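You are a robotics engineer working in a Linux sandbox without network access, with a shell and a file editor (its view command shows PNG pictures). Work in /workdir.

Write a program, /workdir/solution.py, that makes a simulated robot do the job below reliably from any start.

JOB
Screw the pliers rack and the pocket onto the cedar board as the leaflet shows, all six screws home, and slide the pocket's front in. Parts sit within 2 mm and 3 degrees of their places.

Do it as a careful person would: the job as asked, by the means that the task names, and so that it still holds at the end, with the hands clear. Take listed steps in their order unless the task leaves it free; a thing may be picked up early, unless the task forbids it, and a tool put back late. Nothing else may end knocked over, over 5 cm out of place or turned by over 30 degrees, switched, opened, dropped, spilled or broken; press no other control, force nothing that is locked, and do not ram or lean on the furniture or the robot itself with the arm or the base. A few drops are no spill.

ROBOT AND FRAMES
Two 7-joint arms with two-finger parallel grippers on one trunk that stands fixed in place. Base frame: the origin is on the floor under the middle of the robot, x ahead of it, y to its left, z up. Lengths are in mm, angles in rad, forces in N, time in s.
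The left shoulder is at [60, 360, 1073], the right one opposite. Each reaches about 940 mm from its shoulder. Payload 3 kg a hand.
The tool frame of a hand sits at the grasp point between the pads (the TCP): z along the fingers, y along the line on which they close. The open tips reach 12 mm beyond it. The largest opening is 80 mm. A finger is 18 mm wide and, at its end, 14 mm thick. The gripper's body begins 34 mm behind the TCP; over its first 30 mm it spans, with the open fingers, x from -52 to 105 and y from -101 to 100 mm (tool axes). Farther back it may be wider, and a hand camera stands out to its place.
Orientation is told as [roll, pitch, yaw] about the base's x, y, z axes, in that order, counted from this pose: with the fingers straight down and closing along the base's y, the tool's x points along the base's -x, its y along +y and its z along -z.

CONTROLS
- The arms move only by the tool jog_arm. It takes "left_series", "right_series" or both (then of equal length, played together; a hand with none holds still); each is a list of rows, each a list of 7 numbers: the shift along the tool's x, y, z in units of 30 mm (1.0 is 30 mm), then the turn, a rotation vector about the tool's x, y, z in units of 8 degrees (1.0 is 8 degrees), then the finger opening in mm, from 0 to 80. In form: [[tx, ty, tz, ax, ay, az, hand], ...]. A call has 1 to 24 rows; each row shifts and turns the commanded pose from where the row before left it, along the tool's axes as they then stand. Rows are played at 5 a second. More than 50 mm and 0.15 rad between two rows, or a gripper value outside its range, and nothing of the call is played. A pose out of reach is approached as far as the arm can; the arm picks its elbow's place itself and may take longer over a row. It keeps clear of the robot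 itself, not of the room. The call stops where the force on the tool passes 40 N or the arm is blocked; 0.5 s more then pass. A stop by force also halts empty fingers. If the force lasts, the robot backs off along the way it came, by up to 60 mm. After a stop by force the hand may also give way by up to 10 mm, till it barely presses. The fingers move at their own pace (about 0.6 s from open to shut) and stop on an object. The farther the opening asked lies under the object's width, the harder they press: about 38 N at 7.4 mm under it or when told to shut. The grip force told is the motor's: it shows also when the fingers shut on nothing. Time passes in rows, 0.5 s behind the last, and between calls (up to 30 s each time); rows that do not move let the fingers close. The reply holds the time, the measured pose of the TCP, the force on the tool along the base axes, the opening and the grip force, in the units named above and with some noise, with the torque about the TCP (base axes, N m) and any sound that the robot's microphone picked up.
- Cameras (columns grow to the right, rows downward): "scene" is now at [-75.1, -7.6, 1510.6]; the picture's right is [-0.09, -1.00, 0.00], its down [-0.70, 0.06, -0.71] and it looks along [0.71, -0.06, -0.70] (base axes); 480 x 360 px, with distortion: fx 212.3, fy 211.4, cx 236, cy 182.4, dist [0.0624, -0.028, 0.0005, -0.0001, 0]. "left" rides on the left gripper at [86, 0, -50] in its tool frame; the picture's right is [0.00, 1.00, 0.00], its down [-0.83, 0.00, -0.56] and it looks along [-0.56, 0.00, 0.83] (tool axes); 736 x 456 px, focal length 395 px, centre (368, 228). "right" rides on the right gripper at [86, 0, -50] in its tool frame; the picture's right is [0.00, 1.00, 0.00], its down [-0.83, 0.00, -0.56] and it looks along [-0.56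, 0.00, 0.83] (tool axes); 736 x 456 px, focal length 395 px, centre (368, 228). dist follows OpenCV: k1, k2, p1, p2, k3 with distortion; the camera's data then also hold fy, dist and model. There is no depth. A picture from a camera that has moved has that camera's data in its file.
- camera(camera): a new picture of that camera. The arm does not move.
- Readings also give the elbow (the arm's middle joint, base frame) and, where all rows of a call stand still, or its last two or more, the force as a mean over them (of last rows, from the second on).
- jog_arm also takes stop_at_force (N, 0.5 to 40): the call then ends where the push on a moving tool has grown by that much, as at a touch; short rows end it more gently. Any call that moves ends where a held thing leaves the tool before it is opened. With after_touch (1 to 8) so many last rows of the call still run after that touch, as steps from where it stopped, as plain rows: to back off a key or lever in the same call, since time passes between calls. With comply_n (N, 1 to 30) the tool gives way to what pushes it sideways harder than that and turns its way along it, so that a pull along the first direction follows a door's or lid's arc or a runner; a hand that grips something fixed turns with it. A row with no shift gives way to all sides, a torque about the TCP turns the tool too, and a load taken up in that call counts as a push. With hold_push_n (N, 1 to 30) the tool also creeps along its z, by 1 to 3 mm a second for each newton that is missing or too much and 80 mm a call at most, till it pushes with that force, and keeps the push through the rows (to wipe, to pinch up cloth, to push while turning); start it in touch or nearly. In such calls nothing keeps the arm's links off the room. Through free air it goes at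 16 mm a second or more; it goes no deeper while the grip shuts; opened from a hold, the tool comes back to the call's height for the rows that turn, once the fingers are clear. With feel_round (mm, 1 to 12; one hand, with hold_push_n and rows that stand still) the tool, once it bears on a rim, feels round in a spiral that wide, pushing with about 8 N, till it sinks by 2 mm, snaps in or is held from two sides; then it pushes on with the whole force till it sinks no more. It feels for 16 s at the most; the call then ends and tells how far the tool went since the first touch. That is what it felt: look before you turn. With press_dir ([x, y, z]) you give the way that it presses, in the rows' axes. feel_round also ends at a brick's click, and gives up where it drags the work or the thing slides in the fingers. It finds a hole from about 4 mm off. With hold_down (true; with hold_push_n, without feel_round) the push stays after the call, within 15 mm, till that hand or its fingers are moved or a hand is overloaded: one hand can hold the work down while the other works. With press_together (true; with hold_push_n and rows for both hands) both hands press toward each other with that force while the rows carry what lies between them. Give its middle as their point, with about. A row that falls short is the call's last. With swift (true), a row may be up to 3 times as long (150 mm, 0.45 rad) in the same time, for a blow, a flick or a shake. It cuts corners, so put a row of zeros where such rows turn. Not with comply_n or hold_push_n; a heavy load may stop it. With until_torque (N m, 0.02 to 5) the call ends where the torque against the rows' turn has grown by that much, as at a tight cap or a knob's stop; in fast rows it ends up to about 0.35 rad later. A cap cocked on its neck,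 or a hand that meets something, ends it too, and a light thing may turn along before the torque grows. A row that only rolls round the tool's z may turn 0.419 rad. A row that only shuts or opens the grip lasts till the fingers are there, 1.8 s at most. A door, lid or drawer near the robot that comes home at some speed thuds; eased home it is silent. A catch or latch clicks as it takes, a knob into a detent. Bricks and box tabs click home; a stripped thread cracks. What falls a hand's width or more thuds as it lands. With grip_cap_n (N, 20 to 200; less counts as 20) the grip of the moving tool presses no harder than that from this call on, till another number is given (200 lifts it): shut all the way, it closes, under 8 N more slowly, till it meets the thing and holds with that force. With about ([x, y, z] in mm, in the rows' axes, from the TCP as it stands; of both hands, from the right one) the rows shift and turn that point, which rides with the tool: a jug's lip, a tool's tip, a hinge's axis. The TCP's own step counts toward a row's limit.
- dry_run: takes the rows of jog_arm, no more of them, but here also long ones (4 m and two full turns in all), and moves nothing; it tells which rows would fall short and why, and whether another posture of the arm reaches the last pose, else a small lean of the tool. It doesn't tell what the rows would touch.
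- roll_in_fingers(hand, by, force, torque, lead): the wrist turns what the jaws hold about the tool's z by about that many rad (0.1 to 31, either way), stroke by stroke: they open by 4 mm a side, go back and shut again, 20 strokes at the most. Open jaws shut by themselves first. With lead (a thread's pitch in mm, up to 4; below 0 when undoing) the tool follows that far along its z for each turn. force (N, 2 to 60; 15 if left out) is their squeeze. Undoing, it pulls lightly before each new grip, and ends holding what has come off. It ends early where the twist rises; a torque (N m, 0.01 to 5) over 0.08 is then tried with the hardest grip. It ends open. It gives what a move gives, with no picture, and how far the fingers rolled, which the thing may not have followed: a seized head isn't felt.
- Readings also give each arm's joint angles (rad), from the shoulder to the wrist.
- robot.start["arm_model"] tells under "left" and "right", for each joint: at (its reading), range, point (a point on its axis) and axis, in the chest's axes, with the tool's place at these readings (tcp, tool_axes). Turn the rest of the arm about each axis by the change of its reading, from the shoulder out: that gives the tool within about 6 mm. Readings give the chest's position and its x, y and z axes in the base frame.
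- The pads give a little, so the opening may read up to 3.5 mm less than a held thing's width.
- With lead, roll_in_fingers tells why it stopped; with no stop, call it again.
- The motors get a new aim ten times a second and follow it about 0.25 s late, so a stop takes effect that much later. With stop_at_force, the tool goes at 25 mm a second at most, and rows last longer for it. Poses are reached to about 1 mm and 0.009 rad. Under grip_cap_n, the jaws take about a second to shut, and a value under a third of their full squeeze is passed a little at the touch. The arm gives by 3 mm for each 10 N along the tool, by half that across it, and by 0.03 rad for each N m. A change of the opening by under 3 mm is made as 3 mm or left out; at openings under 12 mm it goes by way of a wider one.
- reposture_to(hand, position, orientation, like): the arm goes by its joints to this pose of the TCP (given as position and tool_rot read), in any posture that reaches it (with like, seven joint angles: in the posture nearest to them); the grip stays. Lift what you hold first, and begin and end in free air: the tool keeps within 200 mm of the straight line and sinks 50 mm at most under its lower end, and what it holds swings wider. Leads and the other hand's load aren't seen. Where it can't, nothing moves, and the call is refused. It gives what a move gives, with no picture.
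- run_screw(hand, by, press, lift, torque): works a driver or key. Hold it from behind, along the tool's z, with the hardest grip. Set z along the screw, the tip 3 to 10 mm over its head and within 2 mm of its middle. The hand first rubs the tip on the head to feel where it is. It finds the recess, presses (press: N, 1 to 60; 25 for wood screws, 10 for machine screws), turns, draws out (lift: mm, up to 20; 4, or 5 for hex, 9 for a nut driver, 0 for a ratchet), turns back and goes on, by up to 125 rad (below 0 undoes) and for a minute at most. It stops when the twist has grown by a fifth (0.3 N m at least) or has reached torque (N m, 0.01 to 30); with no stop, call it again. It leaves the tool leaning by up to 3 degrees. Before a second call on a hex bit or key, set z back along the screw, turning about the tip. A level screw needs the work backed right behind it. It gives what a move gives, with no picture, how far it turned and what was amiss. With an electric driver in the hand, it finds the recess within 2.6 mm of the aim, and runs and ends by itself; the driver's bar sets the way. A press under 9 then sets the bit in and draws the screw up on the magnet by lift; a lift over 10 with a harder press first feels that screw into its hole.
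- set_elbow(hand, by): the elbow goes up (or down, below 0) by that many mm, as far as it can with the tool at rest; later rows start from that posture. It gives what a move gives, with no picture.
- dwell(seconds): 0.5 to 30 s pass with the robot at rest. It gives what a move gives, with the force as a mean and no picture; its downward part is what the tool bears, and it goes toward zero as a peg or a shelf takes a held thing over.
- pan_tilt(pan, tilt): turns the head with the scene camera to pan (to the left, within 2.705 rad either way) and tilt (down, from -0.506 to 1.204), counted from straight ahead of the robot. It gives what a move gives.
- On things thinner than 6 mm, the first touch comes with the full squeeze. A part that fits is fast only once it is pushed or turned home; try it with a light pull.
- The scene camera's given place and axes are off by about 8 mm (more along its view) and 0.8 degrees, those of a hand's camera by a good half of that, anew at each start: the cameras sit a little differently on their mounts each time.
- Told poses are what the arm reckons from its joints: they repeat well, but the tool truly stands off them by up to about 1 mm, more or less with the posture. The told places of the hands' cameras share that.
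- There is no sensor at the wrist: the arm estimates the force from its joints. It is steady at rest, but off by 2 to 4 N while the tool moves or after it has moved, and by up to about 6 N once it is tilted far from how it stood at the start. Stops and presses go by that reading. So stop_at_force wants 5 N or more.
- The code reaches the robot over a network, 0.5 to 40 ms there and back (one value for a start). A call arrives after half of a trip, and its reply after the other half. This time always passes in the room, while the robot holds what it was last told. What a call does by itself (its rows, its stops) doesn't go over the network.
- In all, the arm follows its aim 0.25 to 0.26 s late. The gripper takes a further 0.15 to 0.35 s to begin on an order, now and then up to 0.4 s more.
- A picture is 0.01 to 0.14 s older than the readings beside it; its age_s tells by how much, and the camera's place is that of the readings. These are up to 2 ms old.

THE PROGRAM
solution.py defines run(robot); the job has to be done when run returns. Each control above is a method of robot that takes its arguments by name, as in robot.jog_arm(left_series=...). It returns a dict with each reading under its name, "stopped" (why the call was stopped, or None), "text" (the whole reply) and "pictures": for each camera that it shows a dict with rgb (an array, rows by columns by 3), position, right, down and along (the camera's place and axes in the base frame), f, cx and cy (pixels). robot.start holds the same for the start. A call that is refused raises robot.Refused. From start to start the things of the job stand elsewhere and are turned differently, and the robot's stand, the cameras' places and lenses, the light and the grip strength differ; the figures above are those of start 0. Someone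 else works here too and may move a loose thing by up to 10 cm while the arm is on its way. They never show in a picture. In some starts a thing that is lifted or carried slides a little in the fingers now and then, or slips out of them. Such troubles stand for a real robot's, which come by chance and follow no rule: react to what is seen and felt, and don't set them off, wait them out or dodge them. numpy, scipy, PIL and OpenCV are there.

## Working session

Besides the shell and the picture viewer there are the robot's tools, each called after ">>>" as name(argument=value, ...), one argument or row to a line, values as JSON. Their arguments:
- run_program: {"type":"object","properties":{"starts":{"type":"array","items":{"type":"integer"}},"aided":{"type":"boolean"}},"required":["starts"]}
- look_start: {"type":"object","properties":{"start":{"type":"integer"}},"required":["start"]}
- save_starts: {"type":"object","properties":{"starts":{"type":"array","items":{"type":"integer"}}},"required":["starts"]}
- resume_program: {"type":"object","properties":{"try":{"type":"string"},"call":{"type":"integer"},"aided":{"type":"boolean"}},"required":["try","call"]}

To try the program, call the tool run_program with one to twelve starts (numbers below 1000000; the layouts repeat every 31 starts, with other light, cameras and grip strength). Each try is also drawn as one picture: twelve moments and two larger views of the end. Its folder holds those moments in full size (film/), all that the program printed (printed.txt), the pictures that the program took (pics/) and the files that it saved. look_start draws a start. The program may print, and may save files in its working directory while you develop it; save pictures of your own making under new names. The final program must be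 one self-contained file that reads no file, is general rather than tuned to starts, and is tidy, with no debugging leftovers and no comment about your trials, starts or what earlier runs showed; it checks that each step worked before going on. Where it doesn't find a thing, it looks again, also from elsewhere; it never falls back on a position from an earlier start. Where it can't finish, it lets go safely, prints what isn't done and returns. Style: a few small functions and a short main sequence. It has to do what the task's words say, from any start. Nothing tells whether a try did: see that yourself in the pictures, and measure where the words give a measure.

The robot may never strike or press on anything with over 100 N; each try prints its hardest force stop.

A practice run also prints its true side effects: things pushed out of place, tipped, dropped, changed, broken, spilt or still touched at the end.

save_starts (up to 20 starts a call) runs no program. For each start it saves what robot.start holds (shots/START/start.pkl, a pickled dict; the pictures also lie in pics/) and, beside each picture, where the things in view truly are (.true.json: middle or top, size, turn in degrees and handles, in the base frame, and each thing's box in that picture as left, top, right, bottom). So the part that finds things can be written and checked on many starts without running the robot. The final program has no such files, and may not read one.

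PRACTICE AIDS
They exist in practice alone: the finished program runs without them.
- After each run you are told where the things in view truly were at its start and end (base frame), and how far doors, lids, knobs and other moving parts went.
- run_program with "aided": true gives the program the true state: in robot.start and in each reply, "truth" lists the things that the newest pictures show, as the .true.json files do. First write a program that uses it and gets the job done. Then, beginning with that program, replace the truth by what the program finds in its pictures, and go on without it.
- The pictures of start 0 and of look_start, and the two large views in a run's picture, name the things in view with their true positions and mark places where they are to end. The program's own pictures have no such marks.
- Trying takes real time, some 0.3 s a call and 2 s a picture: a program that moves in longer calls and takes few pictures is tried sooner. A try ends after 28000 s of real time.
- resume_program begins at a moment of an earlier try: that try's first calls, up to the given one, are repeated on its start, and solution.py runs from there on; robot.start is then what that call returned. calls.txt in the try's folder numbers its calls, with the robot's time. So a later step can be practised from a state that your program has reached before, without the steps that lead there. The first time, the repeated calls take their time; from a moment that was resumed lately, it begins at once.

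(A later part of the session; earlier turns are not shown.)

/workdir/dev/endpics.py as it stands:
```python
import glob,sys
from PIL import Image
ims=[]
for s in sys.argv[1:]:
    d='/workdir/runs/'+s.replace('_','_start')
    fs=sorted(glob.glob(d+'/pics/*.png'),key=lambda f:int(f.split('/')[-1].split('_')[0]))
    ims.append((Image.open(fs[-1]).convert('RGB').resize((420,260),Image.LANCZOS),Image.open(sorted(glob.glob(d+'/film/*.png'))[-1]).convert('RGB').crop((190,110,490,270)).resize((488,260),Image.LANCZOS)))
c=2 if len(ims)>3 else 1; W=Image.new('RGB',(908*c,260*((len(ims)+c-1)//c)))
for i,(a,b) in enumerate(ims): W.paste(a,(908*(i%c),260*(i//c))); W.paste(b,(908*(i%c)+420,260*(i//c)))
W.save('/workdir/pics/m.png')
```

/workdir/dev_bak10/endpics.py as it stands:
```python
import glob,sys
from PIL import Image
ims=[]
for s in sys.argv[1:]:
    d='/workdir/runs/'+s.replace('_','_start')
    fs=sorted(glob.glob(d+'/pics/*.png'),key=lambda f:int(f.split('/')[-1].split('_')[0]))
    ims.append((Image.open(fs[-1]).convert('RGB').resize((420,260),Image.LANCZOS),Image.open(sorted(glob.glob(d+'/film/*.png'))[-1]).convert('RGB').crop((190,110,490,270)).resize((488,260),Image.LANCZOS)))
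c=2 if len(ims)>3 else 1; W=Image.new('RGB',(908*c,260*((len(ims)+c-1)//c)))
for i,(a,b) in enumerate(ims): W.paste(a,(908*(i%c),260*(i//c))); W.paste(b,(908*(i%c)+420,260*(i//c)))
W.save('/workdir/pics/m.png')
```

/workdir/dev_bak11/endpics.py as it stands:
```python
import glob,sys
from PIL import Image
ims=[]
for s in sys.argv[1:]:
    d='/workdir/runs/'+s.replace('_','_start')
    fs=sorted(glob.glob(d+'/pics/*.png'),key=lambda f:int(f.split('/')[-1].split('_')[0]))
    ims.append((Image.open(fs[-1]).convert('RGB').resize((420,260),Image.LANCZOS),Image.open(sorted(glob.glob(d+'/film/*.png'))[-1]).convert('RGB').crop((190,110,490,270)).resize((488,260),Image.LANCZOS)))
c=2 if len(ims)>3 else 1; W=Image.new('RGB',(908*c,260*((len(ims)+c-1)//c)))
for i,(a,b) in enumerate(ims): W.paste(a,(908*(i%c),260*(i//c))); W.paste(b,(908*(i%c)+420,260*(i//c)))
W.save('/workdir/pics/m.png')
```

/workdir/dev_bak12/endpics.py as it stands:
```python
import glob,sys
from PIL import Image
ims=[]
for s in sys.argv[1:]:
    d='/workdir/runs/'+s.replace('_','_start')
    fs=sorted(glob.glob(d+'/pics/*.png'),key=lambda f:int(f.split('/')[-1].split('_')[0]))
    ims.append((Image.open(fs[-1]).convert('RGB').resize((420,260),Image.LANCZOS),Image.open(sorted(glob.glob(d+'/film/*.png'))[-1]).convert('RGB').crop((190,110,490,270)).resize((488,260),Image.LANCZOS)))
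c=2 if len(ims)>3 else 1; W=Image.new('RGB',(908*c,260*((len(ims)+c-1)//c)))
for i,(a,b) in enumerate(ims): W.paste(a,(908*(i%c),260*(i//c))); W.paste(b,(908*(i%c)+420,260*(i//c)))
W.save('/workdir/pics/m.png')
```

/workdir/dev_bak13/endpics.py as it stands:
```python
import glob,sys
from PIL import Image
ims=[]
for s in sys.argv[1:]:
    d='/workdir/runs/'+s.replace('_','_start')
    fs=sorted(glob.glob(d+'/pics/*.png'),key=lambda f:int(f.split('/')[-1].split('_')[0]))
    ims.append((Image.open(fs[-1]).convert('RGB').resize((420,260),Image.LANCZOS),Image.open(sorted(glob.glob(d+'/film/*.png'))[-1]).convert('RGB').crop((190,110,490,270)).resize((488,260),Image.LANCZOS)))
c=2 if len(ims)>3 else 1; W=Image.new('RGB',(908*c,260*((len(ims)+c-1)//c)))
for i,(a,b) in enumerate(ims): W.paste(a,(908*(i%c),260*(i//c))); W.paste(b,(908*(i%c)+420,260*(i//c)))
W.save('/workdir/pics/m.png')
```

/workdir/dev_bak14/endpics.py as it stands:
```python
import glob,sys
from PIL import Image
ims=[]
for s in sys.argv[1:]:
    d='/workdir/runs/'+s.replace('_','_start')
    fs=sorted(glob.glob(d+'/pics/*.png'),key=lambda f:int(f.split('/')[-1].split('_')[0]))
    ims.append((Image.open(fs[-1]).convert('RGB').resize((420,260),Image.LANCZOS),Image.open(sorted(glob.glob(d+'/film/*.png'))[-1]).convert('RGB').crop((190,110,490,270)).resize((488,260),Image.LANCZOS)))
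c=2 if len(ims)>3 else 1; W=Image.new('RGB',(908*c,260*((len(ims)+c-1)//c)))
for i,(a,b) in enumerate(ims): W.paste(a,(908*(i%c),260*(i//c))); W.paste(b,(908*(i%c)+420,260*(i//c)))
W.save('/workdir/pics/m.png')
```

>>> run_program(
  starts=[261,262,263,264,265,266,267,268,269,270,271,272],
)

```text
start 261: the program ran to its end; ended at 937 s after 592 calls; force stops 0; side effects: none; picture: runs/088_start261/film.png
truly, at the start (base frame, mm): cedar board middle [822.0, -126.0, 749.0], turned -89.0 degrees; walnut spacer middle [651.0, 109.0, 750.0], turned 164.0 degrees; walnut spacer middle [703.0, 217.0, 750.0], turned 162.0 degrees; pliers bar middle [622.0, -44.0, 747.0], turned -118.0 degrees; grooved cherry block middle [870.0, 91.0, 750.0], turned 168.0 degrees; grooved cherry block middle [746.0, 112.0, 750.0], turned -23.0 degrees; pocket front middle [847.0, 261.0, 750.0], turned -121.0 degrees; wood screw middle [555.0, -335.0, 761.0], turned -72.0 degrees; wood screw middle [564.0, -364.0, 761.0], turned -73.0 degrees; wood screw middle [573.0, -392.0, 761.0], turned -73.0 degrees; wood screw middle [584.0, -326.0, 761.0], turned -72.0 degrees; wood screw middle [593.0, -355.0, 761.0], turned -72.0 degrees; wood screw middle [602.0, -383.0, 761.0], turned -72.0 degrees; screw stand middle [578.0, -359.0, 754.0], turned -72.0 degrees
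truly, at the end (base frame, mm): 
truly, parts that move: way bar (green end pushed in: it drives in; red: o slides from -5 (shut) to 5 (open) mm: 5 at the start, 5 to 5 on the way, 5 at the end; electric cross screwdriver shaft turns from 0 (shut) to 360 (open) degrees: 0 at the start, -16476.6 to 0 on the way, -16476.6 at the end
Trying to place the left block: the grooved block is not where it should be.

start 262: the program ran to its end; ended at 762 s after 474 calls; force stops 0; side effects: none; picture: runs/088_start262/film.png
truly, at the start (base frame, mm): cedar board middle [788.0, -65.0, 749.0], turned -109.0 degrees; walnut spacer middle [670.0, 180.0, 750.0], turned 152.0 degrees; walnut spacer middle [649.0, 290.0, 750.0], turned 170.0 degrees; pliers bar middle [621.0, -76.0, 747.0], turned -89.0 degrees; grooved cherry block middle [923.0, 194.0, 750.0], turned 153.0 degrees; grooved cherry block middle [752.0, 289.0, 750.0], turned -12.0 degrees; pocket front middle [725.0, 387.0, 750.0], turned 115.0 degrees; wood screw middle [580.0, -329.0, 761.0], turned -53.0 degrees; wood screw middle [598.0, -353.0, 761.0], turned -53.0 degrees; wood screw middle [616.0, -377.0, 761.0], turned -53.0 degrees; wood screw middle [604.0, -311.0, 761.0], turned -53.0 degrees; wood screw middle [622.0, -335.0, 761.0], turned -53.0 degrees; wood screw middle [640.0, -359.0, 761.0], turned -53.0 degrees; electric cross screwdriver middle [833.0, -365.0, 899.0], turned -123.0 degrees; screw stand middle [609.0, -344.0, 754.0], turned -53.0 degrees; cross screwdriver middle [788.0, -435.0, 841.0], turned -123.0 degrees
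truly, at the end (base frame, mm): cedar board middle [670.0, -8.0, 749.0], turned -103.0 degrees; walnut spacer middle [703.0, 133.0, 766.0], turned 167.0 degrees; walnut spacer middle [671.0, -3.0, 766.0], turned 167.0 degrees; pliers bar middle [668.0, 70.0, 783.0], turned 77.0 degrees; grooved cherry block middle [655.0, -73.0, 766.0], turned 166.0 degrees; grooved cherry block middle [637.0, -150.0, 766.0], turned -14.0 degrees; pocket front middle [651.0, -113.0, 775.0], turned -103.0 degrees; wood screw middle [655.0, -72.0, 760.0], turned -134.0 degrees; wood screw middle [690.0, -8.0, 760.0], turned -139.0 degrees; wood screw middle [651.0, 1.0, 774.0], turned 164.0 degrees; wood screw middle [637.0, -151.0, 760.0], turned -130.0 degrees; cross screwdriver middle [788.0, -435.0, 841.0], turned -123.0 degrees; electric cross screwdriver middle [831.0, -365.0, 899.0], turned -123.0 degrees; way bar (green end pushed in: it drives in; red: o middle [828.0, -362.0, 848.0], slid to 5.0 (shut -5.0, open 5.0); screw stand middle [603.0, -346.0, 754.0], turned -52.0 degrees; tool block middle [810.0, -401.0, 775.0], turned -123.0 degrees
truly, parts that move: way bar (green end pushed in: it drives in; red: o slides from -5 (shut) to 5 (open) mm: 5 at the start, 5 to 5 on the way, 5 at the end; electric cross screwdriver shaft turns from 0 (shut) to 360 (open) degrees: 0 at the start, -14195.1 to 0 on the way, -14195.1 at the end

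start 263: the program ran to its end; ended at 823 s after 510 calls; force stops 0; side effects: none; picture: runs/088_start263/film.png
truly, at the start (base frame, mm): cedar board middle [805.0, -51.0, 749.0], turned -106.0 degrees; walnut spacer middle [611.0, 97.0, 750.0], turned 166.0 degrees; walnut spacer middle [606.0, 200.0, 750.0], turned -180.0 degrees; pliers bar middle [643.0, -45.0, 747.0], turned -78.0 degrees; grooved cherry block middle [715.0, 176.0, 750.0], turned -177.0 degrees; grooved cherry block middle [730.0, 249.0, 750.0], turned -16.0 degrees; pocket front middle [786.0, 367.0, 750.0], turned -113.0 degrees; wood screw middle [576.0, -241.0, 761.0], turned -68.0 degrees; wood screw middle [587.0, -269.0, 761.0], turned -68.0 degrees; wood screw middle [598.0, -297.0, 761.0], turned -68.0 degrees; wood screw middle [603.0, -230.0, 761.0], turned -68.0 degrees; wood screw middle [615.0, -258.0, 761.0], turned -68.0 degrees; wood screw middle [626.0, -286.0, 761.0], turned -68.0 degrees; electric cross screwdriver middle [829.0, -348.0, 899.0], turned -116.0 degrees; screw stand middle [600.0, -264.0, 754.0], turned -68.0 degrees; cross screwdriver middle [793.0, -423.0, 841.0], turned -116.0 degrees
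truly, at the end (base frame, mm): 
truly, parts that move: way bar (green end pushed in: it drives in; red: o slides from -5 (shut) to 5 (open) mm: 5 at the start, 5 to 5 on the way, 5 at the end; electric cross screwdriver shaft turns from 0 (shut) to 360 (open) degrees: 0 at the start, -14204 to 0 on the way, -14204 at the end
Trying to get ready: the pliers bar is not where it should be.

start 264: the program ran to its end; ended at 787 s after 491 calls; force stops 1, the hardest at 40 N; side effects: none; picture: runs/088_start264/film.png
truly, at the start (base frame, mm): cedar board middle [784.0, -36.0, 749.0], turned -79.0 degrees; walnut spacer middle [626.0, 177.0, 750.0], turned 178.0 degrees; walnut spacer middle [700.0, 266.0, 750.0], turned 158.0 degrees; pliers bar middle [603.0, -69.0, 747.0], turned -111.0 degrees; grooved cherry block middle [755.0, 196.0, 750.0], turned -155.0 degrees; grooved cherry block middle [822.0, 303.0, 750.0], turned -4.0 degrees; pocket front middle [837.0, 370.0, 750.0], turned 179.0 degrees; wood screw middle [662.0, -284.0, 761.0], turned -67.0 degrees; wood screw middle [674.0, -311.0, 761.0], turned -67.0 degrees; wood screw middle [686.0, -339.0, 761.0], turned -67.0 degrees; wood screw middle [690.0, -272.0, 761.0], turned -67.0 degrees; wood screw middle [702.0, -299.0, 761.0], turned -67.0 degrees; wood screw middle [714.0, -327.0, 761.0], turned -67.0 degrees; screw stand middle [687.0, -306.0, 754.0], turned -67.0 degrees; electric cross screwdriver middle [822.0, -341.0, 899.0], turned -100.0 degrees; way bar (green end pushed in: it drives in; red: o middle [818.0, -340.0, 848.0], slid to 5.0 (shut -5.0, open 5.0)
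truly, at the end (base frame, mm): 
truly, parts that move: way bar (green end pushed in: it drives in; red: o slides from -5 (shut) to 5 (open) mm: 5 at the start, 5 to 5 on the way, 5 at the end; electric cross screwdriver shaft turns from 0 (shut) to 360 (open) degrees: 0 at the start, -14152.3 to 0 on the way, -14152.3 at the end
Trying to get ready: stopped in row 2 (right hand): the force on the tool passed its limit at 40 N (the readings are from after the stop).
Trying to place the right spacer: the spacer is not where it should be.

start 265: the program ran to its end; ended at 841 s after 533 calls; force stops 0; side effects: none; picture: runs/088_start265/film.png
truly, at the start (base frame, mm): cedar board middle [811.0, -48.0, 749.0], turned -113.0 degrees; walnut spacer middle [716.0, 191.0, 750.0], turned 178.0 degrees; walnut spacer middle [678.0, 257.0, 750.0], turned -152.0 degrees; pliers bar middle [626.0, -18.0, 747.0], turned -86.0 degrees; grooved cherry block middle [833.0, 214.0, 750.0], turned 176.0 degrees; grooved cherry block middle [814.0, 272.0, 750.0], turned 25.0 degrees; pocket front middle [766.0, 372.0, 750.0], turned -32.0 degrees; wood screw middle [718.0, -297.0, 761.0], turned -107.0 degrees; wood screw middle [709.0, -326.0, 761.0], turned -107.0 degrees; wood screw middle [701.0, -355.0, 761.0], turned -107.0 degrees; wood screw middle [747.0, -306.0, 761.0], turned -107.0 degrees; wood screw middle [738.0, -335.0, 761.0], turned -107.0 degrees; wood screw middle [729.0, -363.0, 761.0], turned -107.0 degrees; screw stand middle [723.0, -330.0, 754.0], turned -107.0 degrees; electric cross screwdriver middle [886.0, -325.0, 899.0], turned -72.0 degrees; way bar (green end pushed in: it drives in; red: o middle [882.0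, -327.0, 848.0], slid to 5.0 (shut -5.0, open 5.0)
truly, at the end (base frame, mm): cedar board middle [671.0, -8.0, 749.0], turned -102.0 degrees; walnut spacer middle [671.0, -3.0, 766.0], turned 168.0 degrees; walnut spacer middle [701.0, 134.0, 766.0], turned 167.0 degrees; pliers bar middle [667.0, 70.0, 783.0], turned -102.0 degrees; grooved cherry block middle [657.0, -72.0, 766.0], turned 167.0 degrees; grooved cherry block middle [640.0, -151.0, 766.0], turned -13.0 degrees; pocket front middle [653.0, -112.0, 775.0], turned -102.0 degrees; wood screw middle [657.0, -73.0, 760.0], turned 160.0 degrees; wood screw middle [640.0, -151.0, 760.0], turned 100.0 degrees; electric cross screwdriver middle [885.0, -325.0, 899.0], turned -71.0 degrees; screw stand middle [718.0, -328.0, 754.0], turned -105.0 degrees; cross screwdriver middle [914.0, -404.0, 841.0], turned -72.0 degrees; way bar (green end pushed in: it drives in; red: o middle [881.0, -327.0, 848.0], slid to 5.0 (shut -5.0, open 5.0); electric cross screwdriver shaft middle [887.0, -325.0, 795.0], turned to -17385.4 degrees (shut 0.0, open 360.0); tool block middle [901.0, -365.0, 775.0], turned -72.0 degrees
truly, parts that move: way bar (green end pushed in: it drives in; red: o slides from -5 (shut) to 5 (open) mm: 5 at the start, 5 to 5 on the way, 5 at the end; electric cross screwdriver shaft turns from 0 (shut) to 360 (open) degrees: 0 at the start, -17385.4 to 0 on the way, -17385.4 at the end
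Trying to fetch the front: stopped in row 11 (left hand): the held thing left the tool.

start 266: the program ran to its end; ended at 910 s after 556 calls; force stops 0; side effects: none; picture: runs/088_start266/film.png
truly, at the start (base frame, mm): cedar board middle [796.0, 39.0, 749.0], turned -95.0 degrees; walnut spacer middle [612.0, 199.0, 750.0], turned -173.0 degrees; walnut spacer middle [647.0, 290.0, 750.0], turned 171.0 degrees; pliers bar middle [652.0, -32.0, 747.0], turned -95.0 degrees; grooved cherry block middle [872.0, 300.0, 750.0], turned 169.0 degrees; grooved cherry block middle [847.0, 363.0, 750.0], turned -2.0 degrees; pocket front middle [597.0, 403.0, 750.0], turned -112.0 degrees; wood screw middle [587.0, -173.0, 761.0], turned -86.0 degrees; wood screw middle [589.0, -203.0, 761.0], turned -86.0 degrees; wood screw middle [591.0, -233.0, 761.0], turned -86.0 degrees; wood screw middle [617.0, -171.0, 761.0], turned -86.0 degrees; wood screw middle [618.0, -201.0, 761.0], turned -86.0 degrees; wood screw middle [620.0, -231.0, 761.0], turned -86.0 degrees; screw stand middle [603.0, -202.0, 754.0], turned -86.0 degrees; electric cross screwdriver middle [861.0, -277.0, 899.0], turned -100.0 degrees; cross screwdriver middle [846.0, -359.0, 841.0], turned -100.0 degrees
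truly, at the end (base frame, mm): cedar board middle [655.0, 52.0, 749.0], turned -91.0 degrees; walnut spacer middle [655.0, 57.0, 766.0], turned 179.0 degrees; walnut spacer middle [657.0, 197.0, 766.0], turned 179.0 degrees; pliers bar middle [636.0, 128.0, 783.0], turned -91.0 degrees; grooved cherry block middle [654.0, -14.0, 766.0], turned 178.0 degrees; grooved cherry block middle [653.0, -94.0, 766.0], turned -2.0 degrees; pocket front middle [659.0, -54.0, 775.0], turned -91.0 degrees; wood screw middle [654.0, -14.0, 760.0], turned 123.0 degrees; wood screw middle [675.0, 57.0, 760.0], turned -158.0 degrees; wood screw middle [653.0, -94.0, 760.0], turned 127.0 degrees; cross screwdriver middle [846.0, -359.0, 841.0], turned -100.0 degrees; electric cross screwdriver middle [859.0, -277.0, 899.0], turned -101.0 degrees; way bar (green end pushed in: it drives in; red: o middle [855.0, -276.0, 848.0], slid to 5.0 (shut -5.0, open 5.0); tool block middle [854.0, -319.0, 775.0], turned -100.0 degrees; screw stand middle [595.0, -182.0, 754.0], turned -81.0 degrees; electric cross screwdriver shaft middle [861.0, -277.0, 795.0], turned to -17180.4 degrees (shut 0.0, open 360.0)
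truly, parts that move: way bar (green end pushed in: it drives in; red: o slides from -5 (shut) to 5 (open) mm: 5 at the start, 5 to 5 on the way, 5 at the end; electric cross screwdriver shaft turns from 0 (shut) to 360 (open) degrees: 0 at the start, -17180.4 to 0 on the way, -17180.4 at the end
Trying to get ready: the pliers bar is not where it should be.

start 267: the program ran to its end; ended at 783 s after 499 calls; force stops 0; side effects: none; picture: runs/088_start267/film.png
truly, at the start (base frame, mm): cedar board middle [764.0, -30.0, 749.0], turned -99.0 degrees; walnut spacer middle [576.0, 169.0, 750.0], turned 158.0 degrees; walnut spacer middle [624.0, 286.0, 750.0], turned -144.0 degrees; pliers bar middle [597.0, -120.0, 747.0], turned -85.0 degrees; grooved cherry block middle [819.0, 218.0, 750.0], turned 175.0 degrees; grooved cherry block middle [894.0, 206.0, 750.0], turned -14.0 degrees; pocket front middle [853.0, 365.0, 750.0], turned -133.0 degrees; wood screw middle [646.0, -315.0, 761.0], turned -109.0 degrees; wood screw middle [636.0, -343.0, 761.0], turned -109.0 degrees; wood screw middle [626.0, -371.0, 761.0], turned -109.0 degrees; wood screw middle [675.0, -325.0, 761.0], turned -109.0 degrees; wood screw middle [665.0, -353.0, 761.0], turned -109.0 degrees; wood screw middle [655.0, -381.0, 761.0], turned -109.0 degrees; screw stand middle [650.0, -348.0, 754.0], turned -109.0 degrees; electric cross screwdriver middle [879.0, -363.0, 899.0], turned -71.0 degrees; way bar (green end pushed in: it drives in; red: o middle [874.0, -364.0, 848.0], slid to 5.0 (shut -5.0, open 5.0)
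truly, at the end (base frame, mm): 
truly, parts that move: way bar (green end pushed in: it drives in; red: o slides from -5 (shut) to 5 (open) mm: 5 at the start, 5 to 5 on the way, 5 at the end; electric cross screwdriver shaft turns from 0 (shut) to 360 (open) degrees: 0 at the start, -14223.8 to 0 on the way, -14223.8 at the end
Trying to get ready: stopped in row 2 (left hand): the held thing left the tool.

start 268: the program ran to its end; ended at 891 s after 554 calls; force stops 0; side effects: none; picture: runs/088_start268/film.png
truly, at the start (base frame, mm): cedar board middle [771.0, 58.0, 749.0], turned -100.0 degrees; walnut spacer middle [600.0, 218.0, 750.0], turned -145.0 degrees; walnut spacer middle [684.0, 341.0, 750.0], turned -146.0 degrees; pliers bar middle [611.0, 60.0, 747.0], turned -78.0 degrees; grooved cherry block middle [792.0, 321.0, 750.0], turned 168.0 degrees; grooved cherry block middle [892.0, 289.0, 750.0], turned -8.0 degrees; pocket front middle [894.0, 448.0, 750.0], turned -163.0 degrees; wood screw middle [698.0, -204.0, 761.0], turned -70.0 degrees; wood screw middle [708.0, -232.0, 761.0], turned -70.0 degrees; wood screw middle [719.0, -260.0, 761.0], turned -70.0 degrees; wood screw middle [726.0, -193.0, 761.0], turned -70.0 degrees; wood screw middle [737.0, -221.0, 761.0], turned -70.0 degrees; wood screw middle [747.0, -249.0, 761.0], turned -70.0 degrees; screw stand middle [722.0, -227.0, 754.0], turned -70.0 degrees; electric cross screwdriver middle [875.0, -281.0, 899.0], turned -59.0 degrees; way bar (green end pushed in: it drives in; red: o middle [871.0, -284.0, 848.0], slid to 5.0 (shut -5.0, open 5.0)
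truly, at the end (base frame, mm): cedar board middle [654.0, 35.0, 749.0], turned -103.0 degrees; walnut spacer middle [656.0, 40.0, 766.0], turned 167.0 degrees; walnut spacer middle [686.0, 176.0, 766.0], turned 167.0 degrees; pliers bar middle [652.0, 112.0, 783.0], turned -103.0 degrees; grooved cherry block middle [640.0, -30.0, 766.0], turned 166.0 degrees; grooved cherry block middle [622.0, -108.0, 766.0], turned -14.0 degrees; pocket front middle [636.0, -70.0, 775.0], turned -103.0 degrees; wood screw middle [640.0, -30.0, 760.0], turned 163.0 degrees; wood screw middle [675.0, 35.0, 760.0], turned 153.0 degrees; wood screw middle [622.0, -108.0, 760.0], turned -13.0 degrees; electric cross screwdriver middle [874.0, -283.0, 899.0], turned -59.0 degrees; way bar (green end pushed in: it drives in; red: o middle [870.0, -285.0, 848.0], slid to 5.0 (shut -5.0, open 5.0); cross screwdriver middle [919.0, -353.0, 841.0], turned -59.0 degrees; screw stand middle [720.0, -227.0, 754.0], turned -68.0 degrees; electric cross screwdriver shaft middle [875.0, -281.0, 795.0], turned to -15287.4 degrees (shut 0.0, open 360.0); tool block middle [897.0, -317.0, 775.0], turned -59.0 degrees
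truly, parts that move: way bar (green end pushed in: it drives in; red: o slides from -5 (shut) to 5 (open) mm: 5 at the start, 5 to 5 on the way, 5 at the end; electric cross screwdriver shaft turns from 0 (shut) to 360 (open) degrees: 0 at the start, -15287.4 to 0 on the way, -15287.4 at the end
Trying to get ready: the pliers bar is not where it should be.
Trying to fetch the front: stopped in row 9 (left hand): the held thing left the tool.

start 269: the program ran to its end; ended at 844 s after 519 calls; force stops 0; side effects: none; picture: runs/088_start269/film.png
truly, at the start (base frame, mm): cedar board middle [753.0, -1.0, 749.0], turned -96.0 degrees; walnut spacer middle [668.0, 253.0, 750.0], turned -160.0 degrees; walnut spacer middle [676.0, 326.0, 750.0], turned -153.0 degrees; pliers bar middle [603.0, 72.0, 747.0], turned -92.0 degrees; grooved cherry block middle [758.0, 256.0, 750.0], turned 168.0 degrees; grooved cherry block middle [882.0, 304.0, 750.0], turned 10.0 degrees; pocket front middle [907.0, 388.0, 750.0], turned -67.0 degrees; wood screw middle [568.0, -206.0, 761.0], turned -56.0 degrees; wood screw middle [585.0, -230.0, 761.0], turned -56.0 degrees; wood screw middle [602.0, -255.0, 761.0], turned -56.0 degrees; wood screw middle [593.0, -189.0, 761.0], turned -56.0 degrees; wood screw middle [610.0, -214.0, 761.0], turned -56.0 degrees; wood screw middle [627.0, -238.0, 761.0], turned -56.0 degrees; electric cross screwdriver middle [741.0, -307.0, 899.0], turned -83.0 degrees; way bar (green end pushed in: it drives in; red: o middle [737.0, -308.0, 848.0], slid to 5.0 (shut -5.0, open 5.0); cross screwdriver middle [752.0, -390.0, 841.0], turned -83.0 degrees
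truly, at the end (base frame, mm): cedar board middle [666.0, 26.0, 749.0], turned -95.0 degrees; walnut spacer middle [666.0, 31.0, 766.0], turned 175.0 degrees; walnut spacer middle [678.0, 171.0, 766.0], turned 175.0 degrees; pliers bar middle [652.0, 103.0, 783.0], turned -95.0 degrees; grooved cherry block middle [660.0, -40.0, 766.0], turned 174.0 degrees; grooved cherry block middle [654.0, -119.0, 766.0], turned -6.0 degrees; pocket front middle [662.0, -80.0, 775.0], turned -95.0 degrees; wood screw middle [660.0, -40.0, 760.0], turned 110.0 degrees; wood screw middle [686.0, 29.0, 760.0], turned 134.0 degrees; wood screw middle [654.0, -119.0, 760.0], turned 154.0 degrees; electric cross screwdriver middle [740.0, -308.0, 899.0], turned -83.0 degrees; cross screwdriver middle [752.0, -390.0, 841.0], turned -83.0 degrees; way bar (green end pushed in: it drives in; red: o middle [736.0, -308.0, 848.0], slid to 5.0 (shut -5.0, open 5.0); electric cross screwdriver shaft middle [742.0, -307.0, 795.0], turned to -14382.8 degrees (shut 0.0, open 360.0); tool block middle [747.0, -349.0, 775.0], turned -83.0 degrees; screw stand middle [594.0, -223.0, 754.0], turned -55.0 degrees
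truly, parts that move: way bar (green end pushed in: it drives in; red: o slides from -5 (shut) to 5 (open) mm: 5 at the start, 5 to 5 on the way, 5 at the end; electric cross screwdriver shaft turns from 0 (shut) to 360 (open) degrees: 0 at the start, -14382.8 to 0 on the way, -14382.8 at the end
Trying to place the right spacer: the spacer is not where it should be.
Trying to fetch the front: stopped in row 6 (left hand): the held thing left the tool.

start 270: the program ran to its end; ended at 846 s after 516 calls; force stops 0; side effects: none; picture: runs/088_start270/film.png
truly, at the start (base frame, mm): cedar board middle [785.0, -61.0, 749.0], turned -89.0 degrees; walnut spacer middle [707.0, 200.0, 750.0], turned -170.0 degrees; walnut spacer middle [596.0, 257.0, 750.0], turned -154.0 degrees; pliers bar middle [626.0, 57.0, 747.0], turned -56.0 degrees; grooved cherry block middle [871.0, 212.0, 750.0], turned 174.0 degrees; grooved cherry block middle [729.0, 265.0, 750.0], turned -22.0 degrees; pocket front middle [854.0, 396.0, 750.0], turned 114.0 degrees; wood screw middle [681.0, -366.0, 761.0], turned -55.0 degrees; wood screw middle [698.0, -391.0, 761.0], turned -55.0 degrees; wood screw middle [715.0, -415.0, 761.0], turned -55.0 degrees; wood screw middle [705.0, -349.0, 761.0], turned -55.0 degrees; wood screw middle [722.0, -374.0, 761.0], turned -55.0 degrees; wood screw middle [739.0, -398.0, 761.0], turned -55.0 degrees; screw stand middle [710.0, -382.0, 754.0], turned -55.0 degrees; cross screwdriver middle [931.0, -292.0, 841.0], turned -102.0 degrees; electric cross screwdriver middle [947.0, -210.0, 899.0], turned -102.0 degrees
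truly, at the end (base frame, mm): cedar board middle [668.0, 21.0, 749.0], turned -91.0 degrees; walnut spacer middle [668.0, 27.0, 766.0], turned 179.0 degrees; walnut spacer middle [671.0, 166.0, 766.0], turned 178.0 degrees; pliers bar middle [650.0, 97.0, 783.0], turned -91.0 degrees; grooved cherry block middle [667.0, -44.0, 766.0], turned 178.0 degrees; grooved cherry block middle [665.0, -124.0, 766.0], turned -2.0 degrees; pocket front middle [671.0, -85.0, 775.0], turned -91.0 degrees; wood screw middle [667.0, -45.0, 760.0], turned 123.0 degrees; wood screw middle [688.0, 26.0, 760.0], turned 20.0 degrees; wood screw middle [648.0, 27.0, 774.0], turned 62.0 degrees; wood screw middle [665.0, -125.0, 760.0], turned 114.0 degrees; screw stand middle [705.0, -382.0, 754.0], turned -56.0 degrees; cross screwdriver middle [931.0, -292.0, 841.0], turned -102.0 degrees
truly, parts that move: way bar (green end pushed in: it drives in; red: o slides from -5 (shut) to 5 (open) mm: 5 at the start, 5 to 5 on the way, 5 at the end; electric cross screwdriver shaft turns from 0 (shut) to 360 (open) degrees: 0 at the start, 0 to 0 on the way, 0 at the end
Trying to drive a screw of the left spacer: the right hand does not get to its place.

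start 271: the program ran to its end; ended at 760 s after 472 calls; force stops 0; side effects: none; picture: runs/088_start271/film.png
truly, at the start (base frame, mm): cedar board middle [759.0, -51.0, 749.0], turned -90.0 degrees; walnut spacer middle [611.0, 107.0, 750.0], turned -173.0 degrees; walnut spacer middle [712.0, 255.0, 750.0], turned -156.0 degrees; pliers bar middle [621.0, -38.0, 747.0], turned -84.0 degrees; grooved cherry block middle [814.0, 196.0, 750.0], turned -163.0 degrees; grooved cherry block middle [809.0, 265.0, 750.0], turned -21.0 degrees; pocket front middle [788.0, 365.0, 750.0], turned -82.0 degrees; wood screw middle [623.0, -230.0, 761.0], turned -105.0 degrees; wood screw middle [615.0, -259.0, 761.0], turned -105.0 degrees; wood screw middle [607.0, -288.0, 761.0], turned -105.0 degrees; wood screw middle [652.0, -237.0, 761.0], turned -105.0 degrees; wood screw middle [644.0, -266.0, 761.0], turned -105.0 degrees; wood screw middle [636.0, -295.0, 761.0], turned -105.0 degrees; screw stand middle [629.0, -262.0, 754.0], turned -105.0 degrees; electric cross screwdriver middle [770.0, -317.0, 899.0], turned -85.0 degrees; way bar (green end pushed in: it drives in; red: o middle [766.0, -317.0, 848.0], slid to 5.0 (shut -5.0, open 5.0)
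truly, at the end (base frame, mm): 
truly, parts that move: way bar (green end pushed in: it drives in; red: o slides from -5 (shut) to 5 (open) mm: 5 at the start, 5 to 5 on the way, 5 at the end; electric cross screwdriver shaft turns from 0 (shut) to 360 (open) degrees: 0 at the start, -14134 to 0 on the way, -14134 at the end
Trying to get ready: the grooved block is not where it should be.

start 272: the program ran to its end; ended at 1374 s after 879 calls; force stops 1, the hardest at 40 N; side effects: none; picture: runs/088_start272/film.png
truly, at the start (base frame, mm): cedar board middle [820.0, -38.0, 749.0], turned -84.0 degrees; walnut spacer middle [599.0, 159.0, 750.0], turned -156.0 degrees; walnut spacer middle [631.0, 289.0, 750.0], turned -164.0 degrees; pliers bar middle [592.0, 5.0, 747.0], turned -69.0 degrees; grooved cherry block middle [846.0, 190.0, 750.0], turned -161.0 degrees; grooved cherry block middle [748.0, 286.0, 750.0], turned -29.0 degrees; pocket front middle [804.0, 396.0, 750.0], turned 68.0 degrees; wood screw middle [615.0, -239.0, 761.0], turned -92.0 degrees; wood screw middle [614.0, -269.0, 761.0], turned -92.0 degrees; wood screw middle [613.0, -299.0, 761.0], turned -92.0 degrees; wood screw middle [645.0, -240.0, 761.0], turned -92.0 degrees; wood screw middle [644.0, -270.0, 761.0], turned -92.0 degrees; wood screw middle [643.0, -300.0, 761.0], turned -92.0 degrees; screw stand middle [628.0, -269.0, 754.0], turned -92.0 degrees; electric cross screwdriver middle [789.0, -315.0, 899.0], turned -84.0 degrees; way bar (green end pushed in: it drives in; red: o middle [784.0, -316.0, 848.0], slid to 5.0 (shut -5.0, open 5.0)
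truly, at the end (base frame, mm): cedar board middle [663.0, 42.0, 749.0], turned -86.0 degrees; walnut spacer middle [663.0, 47.0, 766.0], turned -176.0 degrees; walnut spacer middle [654.0, 187.0, 766.0], turned -177.0 degrees; pliers bar middle [638.0, 116.0, 783.0], turned -86.0 degrees; grooved cherry block middle [668.0, -24.0, 766.0], turned -177.0 degrees; grooved cherry block middle [673.0, -103.0, 766.0], turned 3.0 degrees; pocket front middle [675.0, -63.0, 775.0], turned -86.0 degrees; wood screw middle [667.0, -23.0, 760.0], turned 128.0 degrees; wood screw middle [673.0, -103.0, 760.0], turned 68.0 degrees; electric cross screwdriver middle [788.0, -316.0, 899.0], turned -84.0 degrees; cross screwdriver middle [799.0, -398.0, 841.0], turned -83.0 degrees; way bar (green end pushed in: it drives in; red: o middle [784.0, -316.0, 848.0], slid to 5.0 (shut -5.0, open 5.0); electric cross screwdriver shaft middle [789.0, -315.0, 795.0], turned to -30227.4 degrees (shut 0.0, open 360.0); tool block middle [794.0, -357.0, 775.0], turned -83.0 degrees; screw stand middle [632.0, -266.0, 754.0], turned -86.0 degrees
truly, parts that move: way bar (green end pushed in: it drives in; red: o slides from -5 (shut) to 5 (open) mm: 5 at the start, 5 to 5 on the way, 5 at the end; electric cross screwdriver shaft turns from 0 (shut) to 360 (open) degrees: 0 at the start, -30227.4 to 0 on the way, -30227.4 at the end
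Trying to get ready: stopped in row 3 (left hand): the held thing left the tool.
Trying to drive a screw of the left spacer: the screw does not go into its hole.
Trying to drive a screw of the left spacer: the screw does not go into its hole.
Trying to drive a screw of the left spacer: there is no screw on the bit.
Trying to drive a screw of the left spacer: there is no screw on the bit.
Trying to drive a screw of the left spacer: there is no screw on the bit.
```

```bash
cd /workdir; python3 dev/endpics.py 088_261 088_263 088_264 088_267 088_271 088_272; cat runs/088_start272/printed.txt; ls runs/088_start272 runs/088_start272/pics | head -30; ls runs/088_start272/pics | wc -l
```

```text
Trying to get ready: stopped in row 3 (left hand): the held thing left the tool.
Trying to drive a screw of the left spacer: the screw does not go into its hole.
Trying to drive a screw of the left spacer: the screw does not go into its hole.
Trying to drive a screw of the left spacer: there is no screw on the bit.
Trying to drive a screw of the left spacer: there is no screw on the bit.
Trying to drive a screw of the left spacer: there is no screw on the bit.
runs/088_start272:
calls.txt
film
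film.png
pics
printed.txt
solution.py

runs/088_start272/pics:
000_left.json
000_left.png
000_right.json
000_right.png
000_scene.json
000_scene.png
004_left.json
004_left.png
005_right.json
005_right.png
009_right.json
009_right.png
012_right.json
012_right.png
014_right.json
014_right.png
017_right.json
017_right.png
019_right.json
019_right.png
023_left.json
264
```

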